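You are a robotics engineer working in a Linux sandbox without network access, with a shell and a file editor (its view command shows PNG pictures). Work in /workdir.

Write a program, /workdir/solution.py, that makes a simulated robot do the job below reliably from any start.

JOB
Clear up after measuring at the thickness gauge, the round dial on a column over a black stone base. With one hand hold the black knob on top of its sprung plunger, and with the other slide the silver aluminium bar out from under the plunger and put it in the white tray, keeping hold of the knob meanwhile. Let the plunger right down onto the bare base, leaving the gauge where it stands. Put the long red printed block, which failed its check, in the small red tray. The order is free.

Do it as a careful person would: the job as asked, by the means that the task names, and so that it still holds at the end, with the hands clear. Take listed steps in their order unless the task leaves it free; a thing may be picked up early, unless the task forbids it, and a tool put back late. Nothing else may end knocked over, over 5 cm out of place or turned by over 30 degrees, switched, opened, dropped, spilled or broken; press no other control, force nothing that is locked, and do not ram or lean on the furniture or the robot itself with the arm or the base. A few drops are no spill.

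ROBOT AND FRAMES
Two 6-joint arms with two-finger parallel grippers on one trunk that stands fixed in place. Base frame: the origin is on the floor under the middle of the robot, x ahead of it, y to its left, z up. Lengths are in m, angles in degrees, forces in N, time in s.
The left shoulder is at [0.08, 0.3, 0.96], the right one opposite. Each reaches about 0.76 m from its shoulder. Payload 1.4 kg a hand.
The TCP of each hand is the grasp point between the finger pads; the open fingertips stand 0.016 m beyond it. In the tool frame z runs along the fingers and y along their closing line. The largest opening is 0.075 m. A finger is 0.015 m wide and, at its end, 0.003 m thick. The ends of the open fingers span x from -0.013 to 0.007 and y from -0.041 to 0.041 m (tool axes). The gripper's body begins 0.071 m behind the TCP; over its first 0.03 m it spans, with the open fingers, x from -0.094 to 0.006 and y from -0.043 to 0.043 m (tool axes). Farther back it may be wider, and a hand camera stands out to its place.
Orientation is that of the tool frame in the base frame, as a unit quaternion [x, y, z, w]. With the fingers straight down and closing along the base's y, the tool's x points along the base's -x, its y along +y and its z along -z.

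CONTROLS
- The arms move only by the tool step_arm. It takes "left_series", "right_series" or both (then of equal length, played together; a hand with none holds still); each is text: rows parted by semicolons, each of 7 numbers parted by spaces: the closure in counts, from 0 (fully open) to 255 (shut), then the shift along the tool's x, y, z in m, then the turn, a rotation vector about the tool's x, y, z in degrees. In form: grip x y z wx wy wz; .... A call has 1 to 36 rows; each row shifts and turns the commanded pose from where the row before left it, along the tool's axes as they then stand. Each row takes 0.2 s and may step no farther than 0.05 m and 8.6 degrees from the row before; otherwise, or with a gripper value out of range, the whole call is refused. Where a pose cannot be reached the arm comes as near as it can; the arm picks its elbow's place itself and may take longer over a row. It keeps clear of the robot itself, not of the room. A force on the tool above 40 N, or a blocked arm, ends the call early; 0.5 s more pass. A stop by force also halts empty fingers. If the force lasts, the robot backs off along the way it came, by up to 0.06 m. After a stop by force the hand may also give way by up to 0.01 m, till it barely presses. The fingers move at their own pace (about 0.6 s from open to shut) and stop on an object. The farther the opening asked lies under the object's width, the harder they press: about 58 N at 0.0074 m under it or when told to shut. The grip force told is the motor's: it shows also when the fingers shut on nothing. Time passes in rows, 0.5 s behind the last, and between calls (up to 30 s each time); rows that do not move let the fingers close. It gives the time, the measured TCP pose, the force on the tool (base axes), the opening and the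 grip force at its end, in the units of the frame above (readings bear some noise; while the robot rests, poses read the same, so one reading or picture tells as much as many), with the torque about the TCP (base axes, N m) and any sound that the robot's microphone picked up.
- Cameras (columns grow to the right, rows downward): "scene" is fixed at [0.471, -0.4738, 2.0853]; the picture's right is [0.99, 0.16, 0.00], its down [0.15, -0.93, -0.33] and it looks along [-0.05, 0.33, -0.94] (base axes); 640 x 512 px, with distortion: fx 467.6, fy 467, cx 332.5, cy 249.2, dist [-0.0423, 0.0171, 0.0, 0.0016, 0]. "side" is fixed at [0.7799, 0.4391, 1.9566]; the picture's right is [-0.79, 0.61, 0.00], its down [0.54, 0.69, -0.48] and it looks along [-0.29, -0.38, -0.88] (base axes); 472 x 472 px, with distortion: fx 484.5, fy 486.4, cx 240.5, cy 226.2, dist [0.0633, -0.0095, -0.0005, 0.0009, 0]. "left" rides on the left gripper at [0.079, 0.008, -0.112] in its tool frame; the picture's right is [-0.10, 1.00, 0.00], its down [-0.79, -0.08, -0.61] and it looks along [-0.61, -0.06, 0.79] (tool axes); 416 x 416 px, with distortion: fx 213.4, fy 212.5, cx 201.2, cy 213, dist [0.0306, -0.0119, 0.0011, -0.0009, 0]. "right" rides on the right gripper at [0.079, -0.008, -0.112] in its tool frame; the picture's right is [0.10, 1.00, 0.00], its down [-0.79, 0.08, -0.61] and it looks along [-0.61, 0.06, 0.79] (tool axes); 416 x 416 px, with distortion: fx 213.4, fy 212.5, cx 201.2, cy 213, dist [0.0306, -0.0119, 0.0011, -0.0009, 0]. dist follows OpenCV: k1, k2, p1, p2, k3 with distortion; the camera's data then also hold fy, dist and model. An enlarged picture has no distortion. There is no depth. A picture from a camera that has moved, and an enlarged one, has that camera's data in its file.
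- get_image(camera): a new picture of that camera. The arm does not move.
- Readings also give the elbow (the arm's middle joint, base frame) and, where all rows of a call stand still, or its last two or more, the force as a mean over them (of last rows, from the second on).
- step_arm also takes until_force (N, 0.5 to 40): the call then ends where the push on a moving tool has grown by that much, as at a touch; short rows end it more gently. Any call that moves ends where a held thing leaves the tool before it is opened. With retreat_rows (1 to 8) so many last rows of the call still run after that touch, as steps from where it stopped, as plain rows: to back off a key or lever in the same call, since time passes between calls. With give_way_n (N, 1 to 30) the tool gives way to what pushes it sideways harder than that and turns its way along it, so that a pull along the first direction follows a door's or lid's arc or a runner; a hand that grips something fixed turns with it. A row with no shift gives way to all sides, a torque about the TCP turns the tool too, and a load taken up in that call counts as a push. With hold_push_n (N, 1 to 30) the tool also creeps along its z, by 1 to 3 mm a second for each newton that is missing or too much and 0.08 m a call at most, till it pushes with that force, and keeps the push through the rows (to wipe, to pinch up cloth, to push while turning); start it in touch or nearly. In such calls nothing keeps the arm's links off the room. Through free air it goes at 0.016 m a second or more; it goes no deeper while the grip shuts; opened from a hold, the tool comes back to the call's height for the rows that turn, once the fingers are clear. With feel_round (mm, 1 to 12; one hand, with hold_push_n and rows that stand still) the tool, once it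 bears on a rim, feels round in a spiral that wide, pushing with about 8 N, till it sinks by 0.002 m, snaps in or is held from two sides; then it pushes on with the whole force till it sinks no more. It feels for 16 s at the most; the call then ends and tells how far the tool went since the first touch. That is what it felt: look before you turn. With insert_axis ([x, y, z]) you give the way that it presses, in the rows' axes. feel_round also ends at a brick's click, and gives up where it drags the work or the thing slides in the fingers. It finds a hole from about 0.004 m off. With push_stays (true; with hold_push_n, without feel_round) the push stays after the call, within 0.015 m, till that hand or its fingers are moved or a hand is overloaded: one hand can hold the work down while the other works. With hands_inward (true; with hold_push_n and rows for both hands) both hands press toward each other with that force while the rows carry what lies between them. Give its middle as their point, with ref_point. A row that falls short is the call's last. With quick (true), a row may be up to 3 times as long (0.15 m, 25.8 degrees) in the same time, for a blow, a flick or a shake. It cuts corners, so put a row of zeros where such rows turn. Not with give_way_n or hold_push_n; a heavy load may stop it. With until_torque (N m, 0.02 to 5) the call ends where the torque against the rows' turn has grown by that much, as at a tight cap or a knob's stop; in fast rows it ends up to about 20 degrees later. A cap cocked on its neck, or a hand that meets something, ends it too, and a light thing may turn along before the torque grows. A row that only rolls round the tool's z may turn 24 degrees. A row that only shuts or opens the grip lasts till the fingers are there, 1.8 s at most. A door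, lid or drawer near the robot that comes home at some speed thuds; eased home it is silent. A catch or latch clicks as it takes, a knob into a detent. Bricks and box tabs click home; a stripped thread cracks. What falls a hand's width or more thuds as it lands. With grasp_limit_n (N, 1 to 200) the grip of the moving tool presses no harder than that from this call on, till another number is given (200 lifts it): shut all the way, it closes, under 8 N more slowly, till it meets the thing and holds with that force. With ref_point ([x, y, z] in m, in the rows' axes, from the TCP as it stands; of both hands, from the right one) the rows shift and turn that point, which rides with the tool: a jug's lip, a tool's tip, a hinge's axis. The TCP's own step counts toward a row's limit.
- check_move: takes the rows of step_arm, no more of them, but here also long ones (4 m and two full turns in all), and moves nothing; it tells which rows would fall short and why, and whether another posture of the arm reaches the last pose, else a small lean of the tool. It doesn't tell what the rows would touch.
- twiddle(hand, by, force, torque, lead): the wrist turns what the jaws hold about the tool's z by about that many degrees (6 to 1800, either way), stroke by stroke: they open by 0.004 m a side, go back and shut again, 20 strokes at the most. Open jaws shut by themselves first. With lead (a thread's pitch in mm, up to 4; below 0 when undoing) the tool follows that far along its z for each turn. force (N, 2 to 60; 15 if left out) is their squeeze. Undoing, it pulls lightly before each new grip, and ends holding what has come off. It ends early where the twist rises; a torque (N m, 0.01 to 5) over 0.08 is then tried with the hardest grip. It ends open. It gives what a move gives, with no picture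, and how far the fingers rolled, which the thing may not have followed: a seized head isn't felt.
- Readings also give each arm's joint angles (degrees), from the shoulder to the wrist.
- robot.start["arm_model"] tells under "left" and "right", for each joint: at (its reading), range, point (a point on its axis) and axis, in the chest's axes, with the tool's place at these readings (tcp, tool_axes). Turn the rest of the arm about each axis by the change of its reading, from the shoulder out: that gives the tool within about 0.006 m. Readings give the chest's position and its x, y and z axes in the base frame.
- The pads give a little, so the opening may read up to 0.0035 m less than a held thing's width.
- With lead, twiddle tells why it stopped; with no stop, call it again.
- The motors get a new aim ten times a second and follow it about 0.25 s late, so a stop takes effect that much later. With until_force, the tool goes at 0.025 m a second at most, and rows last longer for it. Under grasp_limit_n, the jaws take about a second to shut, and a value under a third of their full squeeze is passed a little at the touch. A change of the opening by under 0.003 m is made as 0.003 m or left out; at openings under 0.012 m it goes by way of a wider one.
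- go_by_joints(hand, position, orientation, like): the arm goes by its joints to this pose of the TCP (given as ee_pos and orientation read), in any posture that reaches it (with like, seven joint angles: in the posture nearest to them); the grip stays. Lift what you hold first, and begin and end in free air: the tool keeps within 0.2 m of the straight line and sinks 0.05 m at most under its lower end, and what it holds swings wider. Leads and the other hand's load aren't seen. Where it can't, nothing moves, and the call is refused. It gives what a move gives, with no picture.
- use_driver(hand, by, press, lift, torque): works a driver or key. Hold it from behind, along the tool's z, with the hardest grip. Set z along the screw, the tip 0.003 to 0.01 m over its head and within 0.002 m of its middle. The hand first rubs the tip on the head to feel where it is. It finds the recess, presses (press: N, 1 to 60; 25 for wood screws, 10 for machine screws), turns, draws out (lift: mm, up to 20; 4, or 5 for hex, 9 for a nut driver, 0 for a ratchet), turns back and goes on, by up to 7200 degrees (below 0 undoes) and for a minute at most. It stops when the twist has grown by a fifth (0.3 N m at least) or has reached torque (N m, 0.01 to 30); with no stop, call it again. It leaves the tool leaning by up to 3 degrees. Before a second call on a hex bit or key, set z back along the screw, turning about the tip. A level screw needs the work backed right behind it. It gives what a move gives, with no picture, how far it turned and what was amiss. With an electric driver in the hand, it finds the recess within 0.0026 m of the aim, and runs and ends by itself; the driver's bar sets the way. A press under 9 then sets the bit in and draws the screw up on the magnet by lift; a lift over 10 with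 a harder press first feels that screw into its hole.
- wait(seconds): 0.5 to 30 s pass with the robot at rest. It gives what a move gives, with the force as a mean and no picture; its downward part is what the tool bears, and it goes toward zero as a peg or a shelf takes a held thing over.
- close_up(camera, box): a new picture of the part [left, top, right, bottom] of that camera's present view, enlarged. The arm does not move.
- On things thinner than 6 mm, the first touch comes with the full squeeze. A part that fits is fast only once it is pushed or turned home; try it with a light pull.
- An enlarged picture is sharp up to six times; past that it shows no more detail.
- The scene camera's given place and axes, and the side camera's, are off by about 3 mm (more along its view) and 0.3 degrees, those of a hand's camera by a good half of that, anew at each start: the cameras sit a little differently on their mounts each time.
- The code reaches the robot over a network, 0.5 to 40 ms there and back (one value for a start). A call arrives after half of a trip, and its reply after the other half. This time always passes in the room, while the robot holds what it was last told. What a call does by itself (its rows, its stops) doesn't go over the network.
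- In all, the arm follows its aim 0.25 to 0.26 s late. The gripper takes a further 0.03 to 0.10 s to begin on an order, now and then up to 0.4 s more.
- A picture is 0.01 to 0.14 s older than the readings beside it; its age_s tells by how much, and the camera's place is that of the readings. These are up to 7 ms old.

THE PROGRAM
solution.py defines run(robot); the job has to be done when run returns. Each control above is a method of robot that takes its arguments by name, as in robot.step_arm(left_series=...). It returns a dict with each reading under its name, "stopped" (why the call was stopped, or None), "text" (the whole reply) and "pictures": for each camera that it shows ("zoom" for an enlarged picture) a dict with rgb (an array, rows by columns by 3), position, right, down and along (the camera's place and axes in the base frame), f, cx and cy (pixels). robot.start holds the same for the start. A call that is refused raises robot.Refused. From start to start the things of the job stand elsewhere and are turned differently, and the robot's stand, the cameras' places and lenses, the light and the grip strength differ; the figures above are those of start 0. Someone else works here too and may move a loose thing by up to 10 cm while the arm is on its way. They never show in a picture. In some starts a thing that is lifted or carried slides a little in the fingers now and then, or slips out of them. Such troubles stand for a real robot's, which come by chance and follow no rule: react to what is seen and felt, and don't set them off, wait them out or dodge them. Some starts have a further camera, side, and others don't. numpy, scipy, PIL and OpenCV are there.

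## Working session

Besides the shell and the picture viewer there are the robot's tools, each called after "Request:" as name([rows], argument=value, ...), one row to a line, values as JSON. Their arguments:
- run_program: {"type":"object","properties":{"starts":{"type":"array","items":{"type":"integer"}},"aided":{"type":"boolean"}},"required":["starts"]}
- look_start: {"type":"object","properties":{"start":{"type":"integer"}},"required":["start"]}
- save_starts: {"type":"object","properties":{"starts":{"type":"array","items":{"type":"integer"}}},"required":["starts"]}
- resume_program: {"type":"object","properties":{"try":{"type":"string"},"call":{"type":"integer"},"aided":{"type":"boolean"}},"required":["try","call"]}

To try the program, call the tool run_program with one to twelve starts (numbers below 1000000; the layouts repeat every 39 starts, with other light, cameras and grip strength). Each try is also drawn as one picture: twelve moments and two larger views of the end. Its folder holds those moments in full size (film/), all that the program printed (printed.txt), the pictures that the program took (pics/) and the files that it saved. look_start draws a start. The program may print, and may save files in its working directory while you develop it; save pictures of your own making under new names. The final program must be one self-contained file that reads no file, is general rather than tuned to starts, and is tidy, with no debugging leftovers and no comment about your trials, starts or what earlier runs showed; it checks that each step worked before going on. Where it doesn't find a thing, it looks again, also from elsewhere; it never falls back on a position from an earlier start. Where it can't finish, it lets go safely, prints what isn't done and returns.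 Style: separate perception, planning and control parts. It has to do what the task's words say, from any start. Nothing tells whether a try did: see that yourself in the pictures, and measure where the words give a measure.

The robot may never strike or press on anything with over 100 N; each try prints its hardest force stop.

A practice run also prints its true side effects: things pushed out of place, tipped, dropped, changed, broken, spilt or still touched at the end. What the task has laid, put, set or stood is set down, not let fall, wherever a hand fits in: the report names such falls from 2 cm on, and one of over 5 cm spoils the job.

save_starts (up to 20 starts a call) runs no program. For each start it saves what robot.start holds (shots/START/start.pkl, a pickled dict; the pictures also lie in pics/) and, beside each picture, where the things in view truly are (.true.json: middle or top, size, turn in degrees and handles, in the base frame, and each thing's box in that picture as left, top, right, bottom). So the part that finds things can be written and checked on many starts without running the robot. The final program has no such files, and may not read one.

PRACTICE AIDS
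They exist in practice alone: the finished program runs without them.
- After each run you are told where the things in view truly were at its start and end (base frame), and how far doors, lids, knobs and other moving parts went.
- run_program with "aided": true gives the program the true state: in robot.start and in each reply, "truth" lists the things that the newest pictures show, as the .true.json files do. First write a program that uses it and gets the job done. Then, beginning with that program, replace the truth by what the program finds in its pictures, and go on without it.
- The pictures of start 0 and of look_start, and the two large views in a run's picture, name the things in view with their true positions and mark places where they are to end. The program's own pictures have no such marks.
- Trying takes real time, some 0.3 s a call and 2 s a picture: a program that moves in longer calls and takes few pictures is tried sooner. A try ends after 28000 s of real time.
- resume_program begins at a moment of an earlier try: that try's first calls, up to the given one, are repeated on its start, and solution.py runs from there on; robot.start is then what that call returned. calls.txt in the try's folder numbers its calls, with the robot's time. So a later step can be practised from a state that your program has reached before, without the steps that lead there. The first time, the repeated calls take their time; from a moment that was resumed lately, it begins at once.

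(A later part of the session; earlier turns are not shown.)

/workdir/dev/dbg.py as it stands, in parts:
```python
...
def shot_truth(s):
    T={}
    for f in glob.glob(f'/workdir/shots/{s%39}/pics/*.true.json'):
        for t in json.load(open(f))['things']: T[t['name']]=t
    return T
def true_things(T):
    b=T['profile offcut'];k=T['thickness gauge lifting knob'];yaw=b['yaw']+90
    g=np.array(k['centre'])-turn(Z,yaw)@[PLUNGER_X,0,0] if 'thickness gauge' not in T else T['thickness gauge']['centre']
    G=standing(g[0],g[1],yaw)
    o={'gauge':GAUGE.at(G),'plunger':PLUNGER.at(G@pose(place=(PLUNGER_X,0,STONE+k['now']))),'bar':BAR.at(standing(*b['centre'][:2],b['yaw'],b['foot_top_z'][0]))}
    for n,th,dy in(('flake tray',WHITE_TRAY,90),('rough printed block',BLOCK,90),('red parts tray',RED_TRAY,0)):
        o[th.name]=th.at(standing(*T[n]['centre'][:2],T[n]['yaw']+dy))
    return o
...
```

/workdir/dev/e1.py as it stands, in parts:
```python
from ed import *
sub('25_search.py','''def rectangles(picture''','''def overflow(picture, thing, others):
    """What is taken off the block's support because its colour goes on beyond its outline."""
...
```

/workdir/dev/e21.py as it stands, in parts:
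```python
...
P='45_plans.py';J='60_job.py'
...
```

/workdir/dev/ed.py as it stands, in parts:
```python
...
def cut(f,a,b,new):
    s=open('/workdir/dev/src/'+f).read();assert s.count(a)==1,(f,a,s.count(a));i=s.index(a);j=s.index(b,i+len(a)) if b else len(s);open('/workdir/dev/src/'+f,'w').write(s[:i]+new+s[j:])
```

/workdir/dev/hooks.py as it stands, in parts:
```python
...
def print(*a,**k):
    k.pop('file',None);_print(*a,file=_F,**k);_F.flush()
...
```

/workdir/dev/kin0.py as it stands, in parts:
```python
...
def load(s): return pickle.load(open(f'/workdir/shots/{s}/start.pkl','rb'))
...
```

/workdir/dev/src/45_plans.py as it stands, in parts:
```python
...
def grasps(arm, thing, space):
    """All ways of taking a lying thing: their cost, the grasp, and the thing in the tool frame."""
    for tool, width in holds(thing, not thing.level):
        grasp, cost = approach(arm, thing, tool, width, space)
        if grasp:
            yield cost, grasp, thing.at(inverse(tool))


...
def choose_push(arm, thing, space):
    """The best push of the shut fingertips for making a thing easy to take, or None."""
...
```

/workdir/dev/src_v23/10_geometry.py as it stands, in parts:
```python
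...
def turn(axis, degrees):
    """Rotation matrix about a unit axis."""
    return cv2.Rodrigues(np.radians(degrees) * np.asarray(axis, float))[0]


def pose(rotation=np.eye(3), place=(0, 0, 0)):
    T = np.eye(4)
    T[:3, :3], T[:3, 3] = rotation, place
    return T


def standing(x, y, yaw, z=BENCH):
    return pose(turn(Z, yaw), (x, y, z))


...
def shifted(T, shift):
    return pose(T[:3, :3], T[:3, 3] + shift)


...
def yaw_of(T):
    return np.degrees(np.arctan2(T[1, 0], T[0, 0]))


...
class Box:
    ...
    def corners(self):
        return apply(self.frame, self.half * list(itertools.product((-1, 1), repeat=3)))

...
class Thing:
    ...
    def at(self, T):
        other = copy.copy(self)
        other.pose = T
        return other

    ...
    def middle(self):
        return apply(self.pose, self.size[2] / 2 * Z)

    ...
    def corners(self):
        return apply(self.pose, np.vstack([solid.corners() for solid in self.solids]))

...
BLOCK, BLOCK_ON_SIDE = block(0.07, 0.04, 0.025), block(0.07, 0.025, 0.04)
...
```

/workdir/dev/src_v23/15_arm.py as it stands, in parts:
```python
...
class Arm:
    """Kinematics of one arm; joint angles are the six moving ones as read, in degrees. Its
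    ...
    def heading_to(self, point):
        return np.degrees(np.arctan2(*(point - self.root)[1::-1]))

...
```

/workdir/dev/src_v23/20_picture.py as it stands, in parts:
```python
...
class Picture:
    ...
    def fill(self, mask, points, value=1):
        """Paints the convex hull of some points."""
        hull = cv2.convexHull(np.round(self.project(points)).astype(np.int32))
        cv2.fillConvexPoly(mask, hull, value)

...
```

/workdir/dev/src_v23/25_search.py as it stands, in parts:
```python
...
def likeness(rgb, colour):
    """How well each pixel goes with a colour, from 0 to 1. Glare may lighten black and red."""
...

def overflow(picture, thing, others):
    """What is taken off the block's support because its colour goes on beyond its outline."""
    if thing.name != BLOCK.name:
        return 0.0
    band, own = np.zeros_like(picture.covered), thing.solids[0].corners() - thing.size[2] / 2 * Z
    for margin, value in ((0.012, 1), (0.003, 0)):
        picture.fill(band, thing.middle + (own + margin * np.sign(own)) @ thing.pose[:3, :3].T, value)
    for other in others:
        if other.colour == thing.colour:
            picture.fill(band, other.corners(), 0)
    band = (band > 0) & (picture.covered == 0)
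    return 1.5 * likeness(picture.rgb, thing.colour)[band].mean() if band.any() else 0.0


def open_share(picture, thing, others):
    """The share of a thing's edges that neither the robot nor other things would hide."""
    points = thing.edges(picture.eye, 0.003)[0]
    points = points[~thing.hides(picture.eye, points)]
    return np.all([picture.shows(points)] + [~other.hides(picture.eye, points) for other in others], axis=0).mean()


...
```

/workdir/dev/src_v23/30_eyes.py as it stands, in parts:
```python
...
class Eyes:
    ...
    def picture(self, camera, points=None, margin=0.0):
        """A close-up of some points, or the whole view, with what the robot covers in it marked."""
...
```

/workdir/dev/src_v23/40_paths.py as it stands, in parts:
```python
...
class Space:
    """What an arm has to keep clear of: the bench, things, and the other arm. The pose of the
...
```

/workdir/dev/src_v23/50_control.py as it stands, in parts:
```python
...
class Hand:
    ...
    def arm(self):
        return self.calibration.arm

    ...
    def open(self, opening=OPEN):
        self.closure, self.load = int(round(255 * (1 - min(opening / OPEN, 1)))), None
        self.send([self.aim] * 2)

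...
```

```bash
cd /workdir/dev; sed -n 400,746p src/60_job.py
```

```text
        finally:
            eyes.keep(self.fallen())
            eyes.keep(*(thing.at(eyes[tray].pose @ inverse(stood.pose) @ thing.pose) for thing in contents))
            hand.open(WALL_GAP - 0.008)
        self.rise_from(tray)
        self.look(tray, spread=0.004)
        if max(np.divide(apart(eyes[tray].pose, place), (0.015, 10))) > 1:
            raise Setback(f"the {tray.name} has not come along")

    # ---- the knob

    def choose_grip(self):
        grip, _ = knob_grasp(self.hand.arm, self.eyes[PLUNGER], self.space(PLUNGER))
        if grip is None:
            raise Setback("the knob is out of reach")
        return grip

    def spheres_at_knob(self):
        return self.hand.arm.spheres(self.hand.arm.joints(self.choose_grip()), hand_spheres(KNOB_WIDTH))

    def hold_knob(self):
        hand, eyes, grip = self.hand, self.eyes, self.choose_grip()

        def knob(back=0.0):
            T, _ = knob_pose(hand.arm, eyes[PLUNGER], grip[:3, :3])
            if T is None:
                raise Setback("the knob is out of reach")
            return shifted(T, -back * T[:3, 2])

        hand.open()
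        self.withdraw()
        self.view(eyes[GAUGE].middle + 0.02 * Z, heading_and_pitch(grip)[0], 42, *eyes.gauge_parts())
        self.travel(hand.arm.joints(knob(0.045)))
        self.look(GAUGE, PLUNGER)
        hand.glide(knob())
        self.look(GAUGE, PLUNGER)
        self.align(knob, (0.003, 0.001, 0.002), GAUGE, PLUNGER)
        if apply(inverse(hand.pose) @ eyes[PLUNGER].pose, KNOB_HEIGHT * Z)[2] > KNOB_REACH:
            raise Setback("the fingertips do not get round the knob")
        hand.shut(LIGHT_GRIP)
        if not hand.grips(KNOB_WIDTH):
            raise Setback("the knob is not between the fingers")
        self.knob = shifted(hand.pose, (BENCH + STONE - eyes[PLUNGER].pose[2, 3]) * Z)

    def move_plunger(self, height):
        """Moves the plunger's foot toward a height over the base; gives the height that it got to."""
        hand, goal = self.hand, shifted(self.knob, height * Z)
        self.check_knob()
        hand.creep(goal, strictness(goal, 0.002, 0.0015, 0.002), 3)
        self.check_knob()
        reached = hand.pose[2, 3] - self.knob[2, 3]
        self.eyes.keep(plunger_on(self.eyes[GAUGE].pose, reached))
        return reached

    def check_knob(self):
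        if not self.hand.grips(KNOB_WIDTH):
            raise Setback("the knob has slipped out of the fingers")

    def plunger_rest(self):
        """The height over the base of what lies under the plunger."""
        under = apply(self.eyes[GAUGE].pose, [(PLUNGER_X, 0, STONE + 0.01)])
        return BAR.size[2] if self.eyes.knows(BAR) and self.eyes[BAR].distance(under)[0] < 0.003 else 0.0

    def lower_plunger(self):
        """Lowers the plunger until it bears on what is under it, lets go, and gives the height
        that it is then seen at."""
        rest = self.plunger_rest()
        for beyond in (0.005, 0.01):
            if self.move_plunger(rest - beyond) > rest - beyond + 0.0025:
                break
        self.leave_knob()
        self.look(GAUGE, PLUNGER, spread=0.003)
        return self.eyes[PLUNGER].pose[2, 3] - BENCH - STONE

    def leave_knob(self):
        self.hand.open()
        self.knob = None
        self.eyes.keep(plunger_on(self.eyes[GAUGE].pose, self.plunger_rest()))
        self.depart(-0.05 * self.hand.pose[:3, 2])

    # ---- the bar on the gauge

    def choose_end(self):
        grasp, _ = end_grasp(self.hand.arm, self.eyes[BAR], self.eyes[GAUGE], self.space(BAR))
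        if grasp is None:
            raise Setback("the bar is out of reach")
        return grasp

    def reach_for_bar(self):
        """Brings the open fingers round the end of the bar; gives the grasp."""
        hand, eyes = self.hand, self.eyes
        T = eyes[BAR].pose @ self.choose_end().tool
        hand.open()
        self.view(T[:3, 3], *heading_and_pitch(T), GAUGE, BAR, PLUNGER)
        grasp = self.choose_end()
        hand.open(grasp.opening)
        self.travel(hand.arm.joints(shifted(backed(eyes[BAR].pose @ grasp.tool, 0.035), 0.008 * Z)))
        return self.close_in()

    def close_in(self):
        hand, eyes = self.hand, self.eyes
        self.look(GAUGE, BAR, PLUNGER)
        grasp = self.choose_end()
        if grasp.opening > hand.opening + 0.003:
            hand.open(grasp.opening)
        self.align(lambda: eyes[BAR].pose @ grasp.tool, (0.002, 0.0015, 0.002), GAUGE, BAR, PLUNGER)
        return grasp

    def take_end(self, grasp):
        """Turns the bar into line with the open fingers, takes it and sees how it sits in them."""
        hand, eyes = self.hand, self.eyes
        T, bar = swept(hand.arm, eyes[BAR], hand.pose)
        if bar is not eyes[BAR]:
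            eyes.keep(bar)
            hand.creep(T, strictness(T, 0.002, 0.003, 0.002), 2)
        self.take(BAR, grasp)
        eyes.look(hand, GAUGE, PLUNGER)

    def slide_bar_out(self, grasp):
        """Draws the bar as far as the base bears it, takes it anew nearer to its middle and draws
        it clear of the plunger."""
        hand, eyes = self.hand, self.eyes
        self.take_end(grasp)
        shift = last_rest(hand.held, eyes[GAUGE], np.cross(Z, hand.pose[:3, 1]))
        if shift is not None:
            hand.creep(shifted(hand.pose, shift + 0.002 * Z), strictness(hand.pose, 0.003, 0.002, 0.002), 2)
            self.let_go(0.02)
            self.take_end(self.close_in())
        drawing, leaving = way_off(hand.arm, hand.pose, hand.held, eyes[PLUNGER], self.space())
        hand.creep(shifted(hand.pose, drawing), strictness(hand.pose, 0.003, 0.002, 0.002), 0)
        self.depart(leaving)

    # ---- after a setback

    def recover(self):
        """Opens fingers that have lost what they held, and gets clear of things."""
        hand = self.hand
        if self.knob is not None:
            if not hand.grips(KNOB_WIDTH):
                self.leave_knob()
            return
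        if hand.closure == 255 and not (hand.load and hand.grips(self.width)):
            if hand.load:
                self.eyes.keep(self.fallen())
                self.eyes.doubt(hand.load)
            hand.open(hand.opening + 0.025)
        self.withdraw()

    def stand_down(self):
        """Gently gives up whatever the hand still holds."""
        if self.knob is not None:
            self.lower_plunger()
        elif self.hand.load:
            self.stop_over(None)


# ======================================================================================
# The job
# ======================================================================================

class Job:
    def __init__(self, robot):
        self.rig = Rig(robot)
        self.eyes = Eyes(self.rig)
        self.workers = left, right = [Worker(hand, self.eyes) for hand in self.rig.hands.values()]
        left.mate, right.mate = right, left

    def persist(self, step, *arguments, tries=5):
        """Carries out a step, anew after whatever cuts it short. Gives the last reason if all tries
        fail, or if a thing stays lost."""
        reasons = []
        while len(reasons) < tries and sum(isinstance(reason, Lost) for reason in reasons) < 3:
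            try:
                step(*arguments)
                return None
            except Exception as setback:
                reasons.append(setback)
            for worker in self.workers:
                with contextlib.suppress(Setback):
                    worker.recover()
        return reasons[-1]

    def nearest(self, *kinds):
        """The worker that has the shortest reach to all of these things."""
        places = [self.eyes[kind].middle for kind in kinds if self.eyes.knows(kind)]
        return min(self.workers, key=lambda worker: max(
            (np.linalg.norm(place - worker.hand.arm.root) for place in places), default=0))

    def survey(self):
        """Draws the arms back and finds the gauge, and with it the bench; notes the other things."""
        for hand in self.rig.hands.values():
            hand.move([hand.joints, at_rest(hand.joints[0])], TRAVEL)
        self.workers[-1].locate(GAUGE)
        self.eyes.bench = self.eyes[GAUGE].pose @ pose(place=-GAUGE.size[0] / 2 * X)
        for kind in (RED_TRAY, BLOCK, WHITE_TRAY):
            self.eyes.find(kind)

    def mover(self, tray, goal):
        """The free worker for which it is easiest to move a tray to a pose, and the cost."""
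        free = [worker for worker in self.workers if worker.knob is None]
        return cheapest([(0, worker) for worker in free],
                        lambda worker: wall_grasp(worker.hand.arm, self.eyes[tray], goal, worker.space(tray))[1])

    def bring(self, tray, goal):
        worker, _ = self.mover(tray, goal)
        if worker is None:
            raise Setback(f"the {tray.name} is out of reach")
        worker.move_tray(tray, inverse(self.eyes.home(tray)) @ goal)
        worker.park()

    def fetch(self, tray, arm, loads, space, hindrance=lambda tray: 0):
        """Has a tray brought to where an arm can lay one of the loads in it."""
        for places in (near_places, far_places):
            options = serving(places, arm, self.eyes[tray], self.eyes.home(tray), loads, space)
            goal, _ = cheapest(options, lambda T: hindrance(tray.at(T)) + self.mover(tray, T)[1] / 4, 1.5)
            if goal is not None:
                return self.bring(tray, goal)
        raise Setback(f"the {tray.name} cannot be brought within reach")

    def stow(self, worker, kind, tray):
        """One go at getting a thing into its tray; if need be, one or the other is moved first."""
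        try:
            worker.put(kind, tray)
        except OutOfReach:
            worker.stand_down()
            loads = sorted(grasps(worker.hand.arm, self.eyes[kind], worker.space(kind)), key=lambda way: way[0])
            if loads:
                self.fetch(tray, worker.hand.arm, loads[:24], worker.space(tray))
            else:
                worker.nudge(kind)
            worker.put(kind, tray)

    def astray(self, tray):
        """Whether a tray that a hand may have moved is seen from above to be out of place."""
        if tray.name not in self.eyes.handled:
            return False
        for worker in self.workers:
            worker.stand_down()
            worker.park()
        self.eyes.doubt(tray)
        self.nearest(tray).locate(tray)
        return not in_place(self.eyes[tray].pose, self.eyes.home(tray))

    def put_back(self, tray):
        if not self.astray(tray):
            return
        worker, home = self.nearest(tray), self.eyes.home(tray)
        options = home_places(worker.hand.arm, self.eyes[tray], home, worker.space(tray))
        goal, _ = cheapest(options, lambda T: self.mover(tray, T)[1], 1.5)
        self.bring(tray, home if goal is None else goal)
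        if self.astray(tray):
            raise Setback(f"the {tray.name} is not back in its place")

    def clear_block(self):
        """One go at getting the block into its tray, which cannot be moved back once that fills it."""
        self.persist(self.put_back, RED_TRAY, tries=2)
        busy = [worker for worker in self.workers if worker.hand.load]
        self.stow(busy[0] if busy else self.nearest(BLOCK, RED_TRAY), BLOCK, RED_TRAY)

    def ready_tray(self, holder, puller):
        """Sees to it that the bar, as it comes off the gauge, can be laid in the white tray, past
        the arm that holds the knob."""
        arm, eyes = puller.hand.arm, self.eyes
        tray, rest = eyes[WHITE_TRAY], Space(eyes.others(BAR, WHITE_TRAY), eyes.bench, holder.spheres_at_knob())

        def drawing(tray):
            return extraction(arm, eyes[BAR], eyes[GAUGE], rest.including(tray))

        cost, grasp, load = drawing(tray)
        farther = tray.at(shifted(tray.pose, 0.012 * turn(Z, arm.heading_to(tray.middle))[:, 0]))
        if grasp and placement(arm, load, grasp.width, farther, rest.including(farther))[1] > HANDY:
            self.fetch(WHITE_TRAY, arm, [(0, grasp, load)], rest, lambda tray: drawing(tray)[0] - cost)

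    def cast(self):
        """Who holds the knob, and who takes the bar."""
        def cost(pair):
            holder, puller = pair
            return (knob_grasp(holder.hand.arm, self.eyes[PLUNGER], holder.space(PLUNGER))[1]
                    + AWKWARD * (puller is not self.nearest(WHITE_TRAY))
                    + end_grasp(puller.hand.arm, self.eyes[BAR], self.eyes[GAUGE], puller.space(BAR))[1])

        pair, _ = cheapest([(0, pair) for pair in itertools.permutations(self.workers)], cost)
        if pair is None:
            raise Setback("the hands cannot reach both the knob and the bar")
        return pair

    def clear_gauge(self, holder, puller):
        """One go at getting the bar into its tray while the knob is held."""
        eyes = self.eyes
        if holder.knob is None:
            if not puller.hand.load:
                puller.park()
            puller.locate(WHITE_TRAY)
            if holder.plunger_rest():
                holder.locate(GAUGE)
                self.ready_tray(holder, puller)
            holder.hold_knob()
        if not puller.hand.load:
            puller.trace(BAR)
        if BAR in eyes.gauge_parts():
            grasp = puller.reach_for_bar()
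            if holder.move_plunger(BAR.size[2] + KNOB_LIFT) < BAR.size[2] + KNOB_LIFT / 3:
                raise Setback("the plunger does not come up")
            puller.slide_bar_out(grasp)
        self.stow(puller, BAR, WHITE_TRAY)

    def finish_gauge(self, holder):
        if holder.knob is None:
            holder.hold_knob()
        if holder.lower_plunger() > 0.005:
            raise Setback("the plunger is not down on the base")

    def report(self, what, setback):
        if setback:
            print(f"Not done: {what}, because {setback}.")
        return not setback

    def release_all(self):
        for worker in sorted(self.workers, key=lambda worker: worker.knob is not None):
            self.report(f"freeing the {worker.hand.side} hand", self.persist(worker.stand_down))

    def work(self):
        if not self.report("anything", self.persist(self.survey, tries=2)):
            return
        self.report("putting the block in the red tray", self.persist(self.clear_block, tries=10))
        self.release_all()
        try:
            holder, puller = self.cast()
        except Setback as setback:
            self.report("clearing the gauge", setback)
            return
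        if self.report("putting the bar in the white tray", self.persist(self.clear_gauge, holder, puller, tries=10)):
            self.persist(puller.park)
            self.report("lowering the plunger", self.persist(self.finish_gauge, holder, tries=2))

    def run(self):
        try:
            self.work()
        finally:
            self.release_all()
            self.report("putting the white tray back", self.persist(self.put_back, WHITE_TRAY, tries=6))
            for worker in self.workers:
                self.report(f"drawing back the {worker.hand.side} arm", self.persist(worker.park))


def run(robot):
    Job(robot).run()
```

```bash
cd /workdir/dev; cat x_crowd.py only_block.py; cat m4.py; cat m6.py; sed -n 1,60p src/10_geometry.py
```

```text
def _tb():
    _L['rig'].robot.close_up(camera='right',box=[0,0,416,416])
    for t in _L['truth'] or []:
        if t['name']=='rough printed block': return np.array(t['centre']),t['yaw']
    return np.zeros(3),0
_TG={7:(0.684,-0.507,-54),21:(0.645,-0.051,7),1:(0.70,-0.065,-50),11:(0.67,-0.025,-50),15:(0.64,0.0,80),38:(0.69,-0.11,30)}
_cb=Job.clear_block
def _setup(self):
    global grasps,slides_freely
    Job.clear_block=_cb
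    w=self.workers[1];eyes=self.eyes;g,sf=grasps,slides_freely
    b=eyes[BLOCK].middle
    P0={7:(0.665,-0.595),21:(0.677,-0.142),1:(0.62,-0.092),11:(0.609,-0.094),15:(0.641,-0.085)}
    G={7:(.53,-.37),21:(.53,.03),1:(.58,.03),11:(.53,.03),15:(.53,.08)};lay=min(P0,key=lambda k:np.linalg.norm(b[:2]-P0[k])+np.linalg.norm(eyes[GAUGE].middle[:2]-G[k]));tg=_TG[lay]
    def off(t): return 100*np.linalg.norm(t.middle[:2]-tg[:2])+abs((yaw_of(t.pose)-tg[2]+90)%180-90)/12
    try:
      for k in range(6):
        w.trace(BLOCK)
        if not list(g(w.hand.arm,eyes[BLOCK],w.space(BLOCK))): break
        grasps=lambda arm,t,sp:[(1+3*off(t),)]*3
        slides_freely=lambda t,T,sp:tray_gaps(t.at(T),sp).min()>-0.002
        w.nudge(BLOCK);w.trace(BLOCK);_print('setup',lay,_tb(),round(self.rig.readings['t']))
    finally: grasps,slides_freely=g,sf
    w.park(0);eyes.doubt(BLOCK);eyes.forget(BLOCK);_print('setup done',round(self.rig.readings['t']))
    _cb(self)
Job.clear_block=_setup

def _nocast(self): raise Setback('skipped')
Job.cast=_nocast
from dbg import *
for s,p in((879,(0.645,-0.051,-83+90)),(865,(0.684,-0.507,-144+90)),(875,(0.704,-0.662,-157+90))):
    th=true_things(shot_truth(s))
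    bench=th['gauge'].pose@pose(place=-0.08*X)
    blk=BLOCK.at(standing(*p))
    others=[t for k,t in th.items() if k!='block'];sp=Space(others,bench);arm=Arm('right')
    t=time.time();P=choose_push(arm,blk,sp);print(s,'%.1f s'%(time.time()-t),apply(inverse(bench),blk.corners())[:,0].max())
    if P:
        T=blk.pose@P.tool;print(' tip',apply(P.tool,PAD),heading_and_pitch(T),P.shift,'->',P.outcome.middle,yaw_of(P.outcome.pose),sorted(round(float(g[0]),1) for g in grasps(arm,P.outcome,sp))[:5])
from dbg import *
import sys
part=int(sys.argv[1])
rng=np.random.default_rng(10+part)
def shift_of(th,name,bench):
    t=th[name];others=[o for k,o in th.items() if k!=name and k not in('plunger','bar')]
    while True:
        a=rng.uniform(0,2*np.pi);d=rng.uniform(0.06,0.1)
        m=t.at(shifted(swivel(t.middle,rng.uniform(-5,5))@t.pose,d*np.array([np.cos(a),np.sin(a),0])))
        pts=m.edges(Z,0.005)[0];dep=apply(inverse(bench),pts)[:,0]
        if dep.min()<0.005 or dep.max()>0.28: continue
        if any(o.distance(pts).min()<0.002 or is_over(m,o) for o in others): continue
        return m
if __name__=='__main__':
  out=[]
  for s in range(part,39,2):
    if s in(13,17): continue
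    th=true_things(shot_truth(s));bench=th['gauge'].pose@pose(place=-0.08*X)
    others=[t for k,t in th.items() if k!='block'];sp=Space(others,bench);arm=Arm('right')
    res=[]
    for k in range(16):
        m=shift_of(th,'block',bench)
        costs=[g[0] for g in grasps(arm,m,sp)]
        if costs: r='.' if min(costs)<4 else 'o' if min(costs)<8 else 'O'
        else:
            P=choose_push(arm,m,sp)
            r='X' if not P else 'p' if choose_grasp(arm,P.outcome,th['red tray'],sp) else 'q'
        res.append(r)
        out.append((s,m.pose,r,costs))
    print(s,''.join(res),flush=True)
    pickle.dump(out,open(f'/tmp/m6_{part}.pkl','wb'))
"""Clears up at the thickness gauge: the red block goes into the red tray; then one hand holds the
plunger's knob while the other slides the bar out and lays it in the white tray, and the plunger is
let down onto the base.

Geometry    poses, the shapes of the things and the arms' kinematics.
Perception  fits those shapes to the edges in pictures. The fixed cameras find the things; a hand's
            camera measures where the hand truly is beside them, and how its load sits.
Planning    free paths, grasps, ways into a tray, and where to bring a tray that is too far off.
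Control     moves the soft arms in short corrected steps, and checks each skill as it goes.

Lengths are in m and angles in degrees; a pose is a 4 x 4 matrix, in the base frame unless said otherwise.
"""

import collections
import contextlib
import copy
import itertools

import cv2
import numpy as np
from scipy.spatial.transform import Rotation

# ======================================================================================
# Geometry: poses, solids and the shapes of the things
# ======================================================================================

BENCH = 0.86                       # height of the bench top
X, Y, Z = np.eye(3)


def turn(axis, degrees):
    """Rotation matrix about a unit axis."""
    return cv2.Rodrigues(np.radians(degrees) * np.asarray(axis, float))[0]


def pose(rotation=np.eye(3), place=(0, 0, 0)):
    T = np.eye(4)
    T[:3, :3], T[:3, 3] = rotation, place
    return T


def standing(x, y, yaw, z=BENCH):
    return pose(turn(Z, yaw), (x, y, z))


def inverse(T):
    return pose(T[:3, :3].T, -T[:3, :3].T @ T[:3, 3])


def apply(T, points):
    return np.asarray(points) @ T[:3, :3].T + T[:3, 3]


def shifted(T, shift):
    return pose(T[:3, :3], T[:3, 3] + shift)


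def swivel(point, degrees, axis=Z):
    """A turn about a line through a point, by default the upright one."""
    rotation = turn(axis, degrees)
```

```bash
cd /workdir/dev; cat ed.py; export OMP_NUM_THREADS=1; PYTHONPATH=.:$PYTHONPATH python - <<'E'
from ed import *
cut('25_search.py','def overflow(','def open_share(','''def overflow(picture, thing, others):
    """What is taken off the block's support because its patch of colour goes on beyond its outline."""
    if thing.name != BLOCK.name:
        return 0.0
    zones, own = np.zeros_like(picture.covered), thing.solids[0].corners() - thing.size[2] / 2 * Z
    beyond, outline, within = 1, 2, 3
    for margin, zone in ((0.012, beyond), (0.003, outline), (-0.002, within)):
        picture.fill(zones, thing.middle + (own + margin * np.sign(own)) @ thing.pose[:3, :3].T, zone)
    for other in others:
        if other.colour == thing.colour:
            picture.fill(zones, other.corners(), 0)
    zones[picture.covered > 0] = 0
    coloured = likeness(picture.rgb, thing.colour) * (zones > 0)
    patches = cv2.connectedComponents((coloured > 0.3).astype(np.uint8))[1]
    coloured *= np.isin(patches, patches[(zones == within) & (patches > 0)])
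    return 1.5 * coloured[zones == beyond].mean() if (zones == beyond).any() else 0.0


''')
E
sed -n 25,52p src/25_search.py; grep -n "overflow" src/*.py
```

```text
def sub(f,a,b,n=1):
    s=open('/workdir/dev/src/'+f).read();assert s.count(a)>=1,(f,a);assert n==0 or s.count(a)==n,(f,a,s.count(a));open('/workdir/dev/src/'+f,'w').write(s.replace(a,b))
def cut(f,a,b,new):
    s=open('/workdir/dev/src/'+f).read();assert s.count(a)==1,(f,a,s.count(a));i=s.index(a);j=s.index(b,i+len(a)) if b else len(s);open('/workdir/dev/src/'+f,'w').write(s[:i]+new+s[j:])
        picture.fill(mask, other.corners(), 0)
    mask = (mask > 0) & (picture.covered == 0)
    return likeness(picture.rgb, thing.colour)[mask].mean() if mask.any() else 0.0


def overflow(picture, thing, others):
    """What is taken off the block's support because its patch of colour goes on beyond its outline."""
    if thing.name != BLOCK.name:
        return 0.0
    zones, own = np.zeros_like(picture.covered), thing.solids[0].corners() - thing.size[2] / 2 * Z
    beyond, outline, within = 1, 2, 3
    for margin, zone in ((0.012, beyond), (0.003, outline), (-0.002, within)):
        picture.fill(zones, thing.middle + (own + margin * np.sign(own)) @ thing.pose[:3, :3].T, zone)
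    for other in others:
        if other.colour == thing.colour:
            picture.fill(zones, other.corners(), 0)
    zones[picture.covered > 0] = 0
    coloured = likeness(picture.rgb, thing.colour) * (zones > 0)
    patches = cv2.connectedComponents((coloured > 0.3).astype(np.uint8))[1]
    coloured *= np.isin(patches, patches[(zones == within) & (patches > 0)])
    return 1.5 * coloured[zones == beyond].mean() if (zones == beyond).any() else 0.0


def open_share(picture, thing, others):
    """The share of a thing's edges that neither the robot nor other things would hide."""
    points = thing.edges(picture.eye, 0.003)[0]
    points = points[~thing.hides(picture.eye, points)]
    return np.all([picture.shows(points)] + [~other.hides(picture.eye, points) for other in others], axis=0).mean()
src/25_search.py:30:def overflow(picture, thing, others):
src/30_eyes.py:212:        sure = fit.support @ fit.seen / max(fit.seen.sum(), 1) - fit.clash - overflow(picture, first, fit.blockers)
src/30_eyes.py:302:        least += overflow(picture, fit.things[0], fit.blockers)
```

```bash
cd /workdir/dev; cat src/30_eyes.py
```

```text
# ======================================================================================
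# Perception: where the hands and the things truly are
# ======================================================================================

ERROR_SPREAD = np.array([0.7, 0.7, 0.5, 3.0, 1.8, 1.8] + [0.0035] * 3 + [0.6] * 3)
ERROR_DRIFT = np.array([0.3, 0.3, 0.3, 0.8, 0.9, 0.7] + [0.0025] * 3 + [0.4] * 3)
FIRM_SEAT = np.array([0.0015, 0.0004, 0.0015, 0.5, 2, 0.5])    # play of a held thing, in the tool's axes
LOOSE_SEAT = np.array([0.008, 0.0005, 0.008, 0.7, 5, 0.7])
SLIPS = ((0, 0), (-10, 0), (10, 0), (-20, 0), (20, 0), (0, 0.018), (0, -0.018))     # its tilts and slides
SURPRISING, MOVED = 4, 0.01        # an arm seems off by so many spreads: allow that things were moved by so much
LIKELY, SURE, CERTAIN, BEYOND_DOUBT = 0.4, 0.5, 0.62, 0.78     # shares of a thing's edges that a picture bears out


class Calibration:
    """A Kalman filter over the errors of one arm, which drift as its posture changes. In the first
    posture, q, the shift of the arm makes up for what the joints' offsets do to the TCP."""

    def __init__(self, side, q):
        self.arm, self.posture = Arm(side), q
        ties = np.eye(12)
        ties[6:9, :6] = -self.slopes(q)[:3, :6]
        self.covariance = ties @ np.diag(ERROR_SPREAD ** 2) @ ties.T
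        self.prior = self.arm, self.posture, self.covariance
        self.mount = None          # correction of the camera's place, in the tool frame

    def unlearn(self):
        self.arm, self.posture, self.covariance = self.prior

    def slopes(self, q):
        """How the tool shifts and turns with each error."""
        here = self.arm.tool(q)
        others = (Arm(self.arm.side, self.arm.errors + step) for step in np.diag(0.01 * ERROR_SPREAD))
        return np.array([np.concatenate(difference(here, arm.tool(q))) for arm in others]).T / (0.01 * ERROR_SPREAD)

    def doubt(self, q):
        """Six shifts and turns by which the tool may be off in this posture."""
        travelled = np.linalg.norm(q - self.posture)
        self.covariance = self.covariance + np.diag(ERROR_DRIFT ** 2) * min(0.06 + travelled / 60, 1.5)
        self.posture, slopes = q, self.slopes(q)
        return np.linalg.cholesky(slopes @ self.covariance @ slopes.T)

    def learn(self, true_pose, doubt, remaining):
        """Takes in a measured pose of the tool, and the covariance that remains of the doubt."""
        gain = self.covariance @ self.slopes(self.posture).T @ np.linalg.inv(doubt @ doubt.T)
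        for _ in range(4):
            miss = np.concatenate(difference(self.arm.tool(self.posture), true_pose))
            self.arm = Arm(self.arm.side, self.arm.errors + gain @ miss)
        self.covariance = self.covariance - gain @ doubt @ (np.eye(6) - remaining) @ (gain @ doubt).T


def plunger_on(T, height):
    """The plunger of a gauge, with its foot at a height over the base."""
    return PLUNGER.at(T @ standing(PLUNGER_X, 0, 0, STONE + height))


def gauge_with_parts(T):
    """The gauge as after measuring: the bar lies across the base, under the plunger."""
    return [GAUGE.at(T), plunger_on(T, BAR.size[2]), BAR.at(T @ standing(PLUNGER_X + 0.003, 0, 90, STONE))]


def own_freedoms(things, spread):
    """How things may lie other than thought. The first stands on the bench; the others lie on
    or in it, and go along with it."""
    groups = []
    for k, thing in enumerate(things[1:], 1):
        along, across = thing.pose[:3, 0], thing.pose[:3, 1]
        if thing.name == "plunger":
            groups.append(Freedoms([k], thing.middle, np.r_[2 * spread * Z, 0, 0, 0]))
        elif things[0].name == "gauge" and lies_on(thing, things[0]):
            groups.append(Freedoms([k], thing.middle, [np.r_[6 * spread * along, 0, 0, 0],
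                                                       np.r_[spread / 2 * across, 0, 0, 0], np.r_[0, 0, 0, 2 * Z]]))
        else:
            groups.append(floating([k], thing.middle, 2 * spread, 1500 * spread))
    return groups + [sliding(range(len(things)), things[0].middle, spread, 500 * spread)]


def shows_through(picture, thing, trays):
    """The share of the edges of trays behind a thing that the picture shows all the same."""
    bare, behind = (Fit(picture, trays, [], front).refined(np.zeros(0), (1.5,)) for front in ([], [thing]))
    return (bare.support @ bare.seen - behind.support @ behind.seen) / (bare.seen.sum() - behind.seen.sum() + 20)


def fit_resting(picture, guesses, others):
    """The likeliest way in which a thing rests, or None; the first guess may settle it. Edges
    that the trays among the other things account for do not count."""
    trays, masked = [other for other in others if len(other.walls)], copy.deepcopy(picture)
    for column, row in Fit(picture, trays, []).linearised(np.zeros(0), 2)[0].round().astype(int).tolist():
        cv2.circle(masked.covered, (column, row), 2, 1, -1)
    fits = []
    for guess in guesses:
        level = Freedoms([0], guess.middle, np.diag([0.005, 0.005, 0.001, 0.7, 0.7, 5]))
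        fit = likeliest(masked, [guess], level if guess.level else floating([0], guess.middle, 0.003, 4), others)
        found = fit.things[0]
        if found.level == guess.level and shows_through(picture, found, trays) < SURE:
            if guess is guesses[0] and fit.support[0] - fit.clash > BEYOND_DOUBT:
                return fit
            fits.append((colour_share(picture, found), fit))
    least = max([0.5, *(share - 0.15 for share, _ in fits)])
    return max((fit for share, fit in fits if share > least), key=lambda fit: fit.evidence, default=None)


class Eyes:
    """Keeps the poses of the things, by name, and brings them up to date from pictures."""

    def __init__(self, rig):
        self.rig, self.things = rig, {}
        self.doubted = set()       # names of the things that may have gone from their poses
        self.witnesses = {}        # of each thing: the cameras that can make it out where it is
        self.homes = {}            # of each thing: where it was first seen
        self.handled = set()       # names of the trays that a hand may have moved
        self.bench = None          # pose of the bench's front edge
        self.overhead = [camera for camera in ("scene", "side") if camera in rig.robot.start["pictures"]]

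    def __getitem__(self, kind):
        return self.things[kind.name]

    def knows(self, kind):
        return kind.name in self.things

    def trusts(self, kind):
        return self.knows(kind) and kind.name not in self.doubted

    def keep(self, *things):
        self.things.update({thing.name: thing for thing in things})
        self.doubted -= {thing.name for thing in things}

    def doubt(self, kind):
        self.doubted.add(kind.name)

    def forget(self, *kinds):
        for kind in kinds:
            self.things.pop(kind.name, None)

    def others(self, *kinds):
        return [thing for name, thing in self.things.items() if name not in [kind.name for kind in kinds]]

    def home(self, tray):
        """Where a tray belongs. Unless it has been moved, by whomever, its latest pose tells that best."""
        now = self[tray].pose
        first = min((self.homes[tray.name] @ pose(turn(Z, yaw)) for yaw in (0, 180)), key=lambda T: apart(T, now)[1])
        return first if tray.name in self.handled or 0.03 < apart(first, now)[0] < 0.12 else now

    def gauge_parts(self):
        return [GAUGE, PLUNGER] + [BAR] * (self.knows(BAR) and lies_on(self[BAR], self[GAUGE]))

    def bearers(self, kind):
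        """A list of the one thing that this lies on or in, or leans against; empty on the bare bench."""
        return bearers(self[kind], self.others(kind, PLUNGER))

    def placed(self, picture, camera):
        """Puts a hand's camera where it truly is, for a picture that has it where it is read."""
        hand = self.rig.hands.get(camera)
        if hand:
            mount = pose() if hand.calibration.mount is None else hand.calibration.mount
            picture.move(hand.pose @ mount @ inverse(hand.read_pose))
        return picture

    def frame(self, camera, points, margin):
        """The part of a camera's view that holds the points, with a margin round them."""
        whole = Picture(self.rig.robot.start["pictures"][camera])
        if camera in self.rig.hands:
            hand = self.rig.hands[camera]
            whole.move(hand.read_pose @ inverse(hand.first_pose))
        if points is None:
            return [0, 0, *whole.size.tolist()]
        uv = self.placed(whole, camera).project(points)
        span = np.ptp(uv, axis=0) + 2 * margin * whole.f / max(np.median(whole.depth(points)), 0.1)
        size = whole.size * np.clip((span / whole.size).max(), 0.2, 1)
        corner = np.clip((uv.min(0) + uv.max(0) - size) / 2, 0, whole.size - size)
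        return np.concatenate([corner, corner + size]).astype(int).tolist()

    def picture(self, camera, points=None, margin=0.0):
        """A close-up of some points, or the whole view, with what the robot covers in it marked."""
        reply = self.rig.robot.close_up(camera=camera, box=self.frame(camera, points, margin))
        picture = self.placed(Picture(reply["pictures"]["zoom"]), camera)
        for side, hand in self.rig.hands.items():
            for finger in (-1, 1):
                points = apply(hand.pose, finger_points(FINGER, hand.opening, finger))
                if (picture.depth(points) > 0.02).all():
                    picture.fill(picture.covered, points)
            body = carried(hand.pose, PALM) if side == camera else hand.spheres() + (0, 0, 0, 0.008)
            for *centre, radius in body[picture.depth(body[:, :3]) > 0.04]:
                column, row = picture.project(np.array(centre)).astype(int).tolist()
                cv2.circle(picture.covered, (column, row), int(radius * picture.f / picture.depth(centre)), 1, -1)
        picture.covered = cv2.dilate(picture.covered, np.ones((7, 7), np.uint8))
        return picture

    def blockers(self, things):
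        return self.others(*things) + [hand.held for hand in self.rig.hands.values() if hand.load]

    def exposed(self, camera, thing):
        """Whether a fixed camera has a thing in view, past the robot."""
        whole, corners = Picture(self.rig.robot.start["pictures"][camera]), thing.corners()
        spheres = np.vstack([hand.spheres() for hand in self.rig.hands.values()])
        spans = np.linalg.norm(whole.project(corners)[:, None] - whole.project(spheres[:, :3]), axis=2)
        free = (spans > (spheres[:, 3] + 0.01) * whole.f / whole.depth(spheres[:, :3])).all(1)
        return (free & whole.shows(corners)).mean() > 0.8

    def examine(self, camera, guess):
        """Fits a thing in a close-up. Gives it, back on the bench, with its parts, and how sure that is.
        The slant of a hand's camera is told by that of the thing."""
        things = gauge_with_parts(guess.pose) if guess.name == GAUGE.name else [guess]
        picture = self.picture(camera, np.vstack([thing.corners() for thing in things]), 0.034)
        errors = (0.004, 0.15) if camera in self.overhead else (0.005, 2.0)
        freedoms = own_freedoms(things, 0.008) + [floating(range(len(things)), picture.eye, *errors)]
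        fit = Fit(picture, things, freedoms, self.blockers(things)).solved()
        first, sight = fit.things[0], fit.things[0].middle - picture.eye
        if camera not in self.overhead:
            sight = Rotation.align_vectors([Z], [first.pose[:3, 2]])[0].apply(sight)
        place = picture.eye + sight * (guess.middle[2] - picture.eye[2]) / sight[2]
        levelled = standing(*place[:2], yaw_of(first.pose), guess.pose[2, 3]) @ inverse(first.pose)
        sure = fit.support @ fit.seen / max(fit.seen.sum(), 1) - fit.clash - overflow(picture, first, fit.blockers)
        sure *= min(fit.seen[0] / 60, colour_share(picture, first) / 0.6, 1)
        if guess.name == BLOCK.name and sure > SURE:
            hollow = Fit(picture, [RED_TRAY.at(first.pose)], [floating([0], first.middle, 0.004, 2)]).solved()
            sure *= hollow.support[0] < SURE
        return [thing.at(levelled @ thing.pose) for thing in fit.things], sure

    def search(self, kind, camera):
        """Looks for a thing all over the bench, where most of it would be in view and there is room for it."""
        picture, best, surest = self.picture(camera), None, SURE
        known = [other for other in self.others(kind, PLUNGER) if self.trusts(other)]

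        def taken(thing):
            return any(np.linalg.norm((thing.middle - other.middle)[:2]) < 0.03
                       or other.name == GAUGE.name and overlap([other], [thing]) > 0.012 for other in known)

        for guess in (guess for shape in stances(kind) for guess in candidates(picture, shape, self.bench, 8)):
            if not taken(guess) and open_share(picture, guess, known) > 0.6:
                things, sure = self.examine(camera, guess)
                if sure > surest and not taken(things[0]):
                    best, surest = things, sure
                if surest > CERTAIN:
                    break
        if best:
            self.keep(*best)
            self.witnesses[kind.name] = {camera}
            self.homes.setdefault(kind.name, best[0].pose)
        return bool(best)

    def confirm(self, kind):
        """Checks from above that a thing is where it was. Unless it is in doubt, it is taken to
        have stayed while the robot hides it from its witnesses."""
        cameras = [camera for camera in self.overhead if self.knows(kind) and self.exposed(camera, self[kind])]
        fits = {camera: self.examine(camera, self[kind]) for camera in cameras}
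        sightings = {camera: things for camera, (things, sure) in fits.items() if sure > SURE}
        witnesses = self.witnesses.get(kind.name, set(self.overhead))
        if sightings:
            self.witnesses[kind.name] = witnesses.difference(cameras).union(sightings)
            things = next(iter(sightings.values()))
            if not self.trusts(kind) or apart(things[0].pose, self[kind].pose)[0] > 0.015:
                self.keep(*things)
        elif witnesses.intersection(cameras):
            self.doubt(kind)
        return self.trusts(kind)

    def find(self, kind):
        return self.confirm(kind) or any(self.search(kind, camera) for camera in self.overhead)

    def measure_mount(self, hand):
        """Finds from the open fingers how the hand's camera sits."""
        fingers = FINGERS.at(hand.pose)
        picture = self.picture(hand.side, apply(hand.pose, np.vstack([wire.points for wire in FINGERS.solids])), 0.005)
        picture.covered[:] = 0
        fit = Fit(picture, [fingers], [floating([0], picture.eye, 0.0012, 0.12)]).solved()
        if fit.score > LIKELY:
            hand.calibration.mount = inverse(fit.things[0].pose) @ hand.pose

    def measure_load(self, hand, picture):
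        """Finds how the load sits in the fingers; it may have slid or tipped in them."""
        here, held = hand.pose, hand.held
        pad, across = apply(here, PAD), here[:3, 1]
        firm, loose = (Freedoms([0], pad, np.kron(np.eye(2), here[:3, :3].T) * play[:, None])
                       for play in (FIRM_SEAT, LOOSE_SEAT))
        fit = likeliest(picture, [held], firm, self.others())
        if fit.support[0] < BEYOND_DOUBT:
            guesses = [held.at(shifted(swivel(pad, tilt, across) @ held.pose, slide * np.cross(across, Z)))
                       for tilt, slide in SLIPS]
            slipped = likeliest(picture, guesses, loose, self.others())
            if slipped.support[0] > SURE and slipped.evidence > fit.evidence + 8:
                fit = slipped
        if fit.support[0] > LIKELY:
            hand.load = held.at(inverse(here) @ fit.things[0].pose)

    def look(self, hand, *kinds, spread=0.002):
        """Measures with the hand's camera where the hand truly is beside these things, how they
        lie, and how its load sits. Gives those of them that the picture bears out."""
        if hand.calibration.mount is None and hand.opening > OPEN - 0.001:
            self.measure_mount(hand)
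        things, load = [self[kind] for kind in kinds], [hand.held] if hand.load else []
        here, doubt = hand.pose, hand.calibration.doubt(hand.joints)
        errors = Freedoms(range(len(things)), here[:3, 3], doubt.T)
        margin = 0.01 + 2 * np.linalg.norm(doubt[:3], axis=1).max()
        picture = self.picture(hand.side, np.vstack([thing.corners() for thing in things + load]), margin)
        if load:
            self.measure_load(hand, picture)
        for play in (spread, MOVED):
            fit = Fit(picture, things, own_freedoms(things, play) + [errors], self.blockers(things)).solved()
            if fit.support[0] < LIKELY or np.linalg.norm(fit.amounts[-6:]) < SURPRISING:
                break
        least = SURE if kinds[0].name in (BLOCK.name, BAR.name) else LIKELY
        least += overflow(picture, fit.things[0], fit.blockers)
        if fit.seen[0] < 30 or fit.support[0] < least or colour_share(picture, fit.things[0], load) < 0.5:
            return []
        error = errors.motion(fit.amounts[-6:])
        hand.calibration.learn(inverse(error) @ here, doubt, np.linalg.inv(fit.certainty)[-6:, -6:])
        seen = [k for k in range(len(things)) if fit.support[k] > LIKELY]
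        self.keep(*(fit.things[k].at(inverse(error) @ fit.things[k].pose) for k in seen))
        return [kinds[k] for k in seen]

    def hangs_on(self, hand, tray, since):
        """Whether a tray has come along with the hand, which has risen from a pose."""
        guesses = [self[tray], tray.at(hand.pose @ inverse(since) @ self[tray].pose)]
        halfway = between(guesses[0].pose, guesses[1].pose, 0.5)[:3, 3]
        picture = self.picture(hand.side, np.vstack([guess.corners() for guess in guesses]), 0.005)
        fit = likeliest(picture, guesses, floating([0], halfway, 0.0025, 2), self.blockers([tray]))
        return fit.support[0] > LIKELY and fit.things[0].pose[2, 3] > halfway[2]

    def look_round(self, hand, kind, reach, least):
        """Whether the hand's camera finds a thing at rest within reach of its pose. On the bare
        bench it has to be certain; on or in another thing, it has to have the least support."""
        others = self.others(kind)
        guesses = list(resting_places(self[kind], others, reach))
        picture = self.picture(hand.side, np.vstack([guess.corners() for guess in guesses]), 0.005)
        fit = fit_resting(picture, guesses, others)
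        if fit and fit.evidence > 15:
            found = fit.things[0].resting(fit.start[0].pose[2, 3]) if fit.things[0].level else fit.things[0]
            if fit.support[0] > (least if bearers(found, others) else CERTAIN):
                self.keep(found)
                return True
        self.doubt(kind)
        return False
```

```bash
cd /workdir/dev; export OMP_NUM_THREADS=1; cat > m10.py <<'E'
from dbg import *
import sys
CASES=[(879,(0.645,-0.051,7)),(865,(0.684,-0.507,-54)),(7,(0.704,-0.561,-67)),(1,(0.689,-0.049,-40)),(1,(0.699,-0.041,-40)),(875,(0.704,-0.662,-67))]
cases=[]
for s,p in CASES: cases.append((s,standing(*p)))
for part in (0,1):
    for s,T,r,c in pickle.load(open(f'/tmp/m6_{part}.pkl','rb')):
        if r in 'Xpq': cases.append((s,T))
if __name__=='__main__':
  for s,T in cases[int(sys.argv[1])::2]:
    th=true_things(shot_truth(s));bench=th['gauge'].pose@pose(place=-0.08*X)
    blk=BLOCK.at(T);others=[t for k,t in th.items() if k!='block'];sp=Space(others,bench);arm=Arm('right')
    print(s,blk.middle[:2].round(3),round(yaw_of(T)),'dist %.3f'%np.linalg.norm((blk.middle-arm.root)[:2]),'heading',round(arm.heading_to(blk.middle)),'grasps',sorted(round(float(g[0]),1) for g in grasps(arm,blk,sp))[:3])
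    for k in range(3):
        t=time.time();P=choose_push(arm,blk,sp)
        if not P: print('   none %.0fs'%(time.time()-t));break
        blk=P.outcome;g=sorted(round(float(g[0]),1) for g in grasps(arm,blk,sp))[:4]
        far=blk.at(shifted(blk.pose,0.008*turn(Z,arm.heading_to(blk.middle))[:,0]))
        print('   %.0fs'%(time.time()-t),P.shift[:2].round(3),'->',blk.middle[:2].round(3),round(yaw_of(blk.pose)),g,'farther',sorted(round(float(g[0]),1) for g in grasps(arm,far,sp))[:2],flush=True)
        if g: break
E
grep -h "setup\|truth" /workdir/runs/071*/printed.txt | head -40; (PYTHONPATH=.:$PYTHONPATH python m10.py 0 > /tmp/a0.txt & PYTHONPATH=.:$PYTHONPATH python m10.py 1 > /tmp/a1.txt; wait); cat /tmp/a0.txt /tmp/a1.txt
```

```text
setup 1 (array([ 0.65 , -0.07 ,  0.872]), -145.0) 61
setup 1 (array([ 0.689, -0.049,  0.872]), -148.0) 104
setup done 129
setup done 199
setup done 221
setup done 242
setup done 264
setup done 285
setup done 307
setup done 329
setup done 350
setup done 372
setup 7 (array([ 0.688, -0.572,  0.872]), -153.0) 58
setup 7 (array([ 0.704, -0.561,  0.872]), -157.0) 102
setup done 135
setup done 164
setup done 192
setup done 221
setup done 249
setup done 277
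setup done 304
setup done 334
setup done 361
setup done 388
setup 11 (array([ 0.635, -0.06 ,  0.872]), 60.0) 53
setup 21 (array([ 0.643, -0.039,  0.872]), -78.0) 136
setup done 142
879 [ 0.645 -0.051] 7 dist 0.636 heading 23 grasps []
   11s [ 0.046 -0.02 ] -> [ 0.672 -0.049] 28 [1.6, 1.6, 1.8, 3.1] farther [1.7, 2.0]
7 [ 0.704 -0.561] -67 dist 0.695 heading -22 grasps []
   none 6s
1 [ 0.699 -0.041] -40 dist 0.689 heading 22 grasps []
   none 7s
1 [ 0.712 -0.078] -45 dist 0.689 heading 19 grasps []
   9s [0.008 0.029] -> [ 0.72  -0.068] -58 [10.1] farther []
7 [ 0.659 -0.679] -59 dist 0.709 heading -32 grasps []
   none 5s
865 [ 0.684 -0.507] -54 dist 0.657 heading -18 grasps []
   14s [ 0.005 -0.05 ] -> [ 0.699 -0.533] -35 [3.2, 4.7, 4.9, 10.0] farther [3.9, 4.9]
1 [ 0.689 -0.049] -40 dist 0.677 heading 22 grasps []
   none 8s
875 [ 0.704 -0.662] -67 dist 0.739 heading -29 grasps []
   none 3s
7 [ 0.662 -0.5  ] -51 dist 0.634 heading -18 grasps []
   18s [-0.039 -0.031] -> [ 0.641 -0.525] -26 [1.2, 1.2, 1.3, 1.5] farther [1.0, 1.3]
11 [ 0.68  -0.025] 134 dist 0.678 heading 24 grasps []
   8s [0.022 0.021] -> [ 0.696 -0.015] 122 [9.7] farther [11.3]
```

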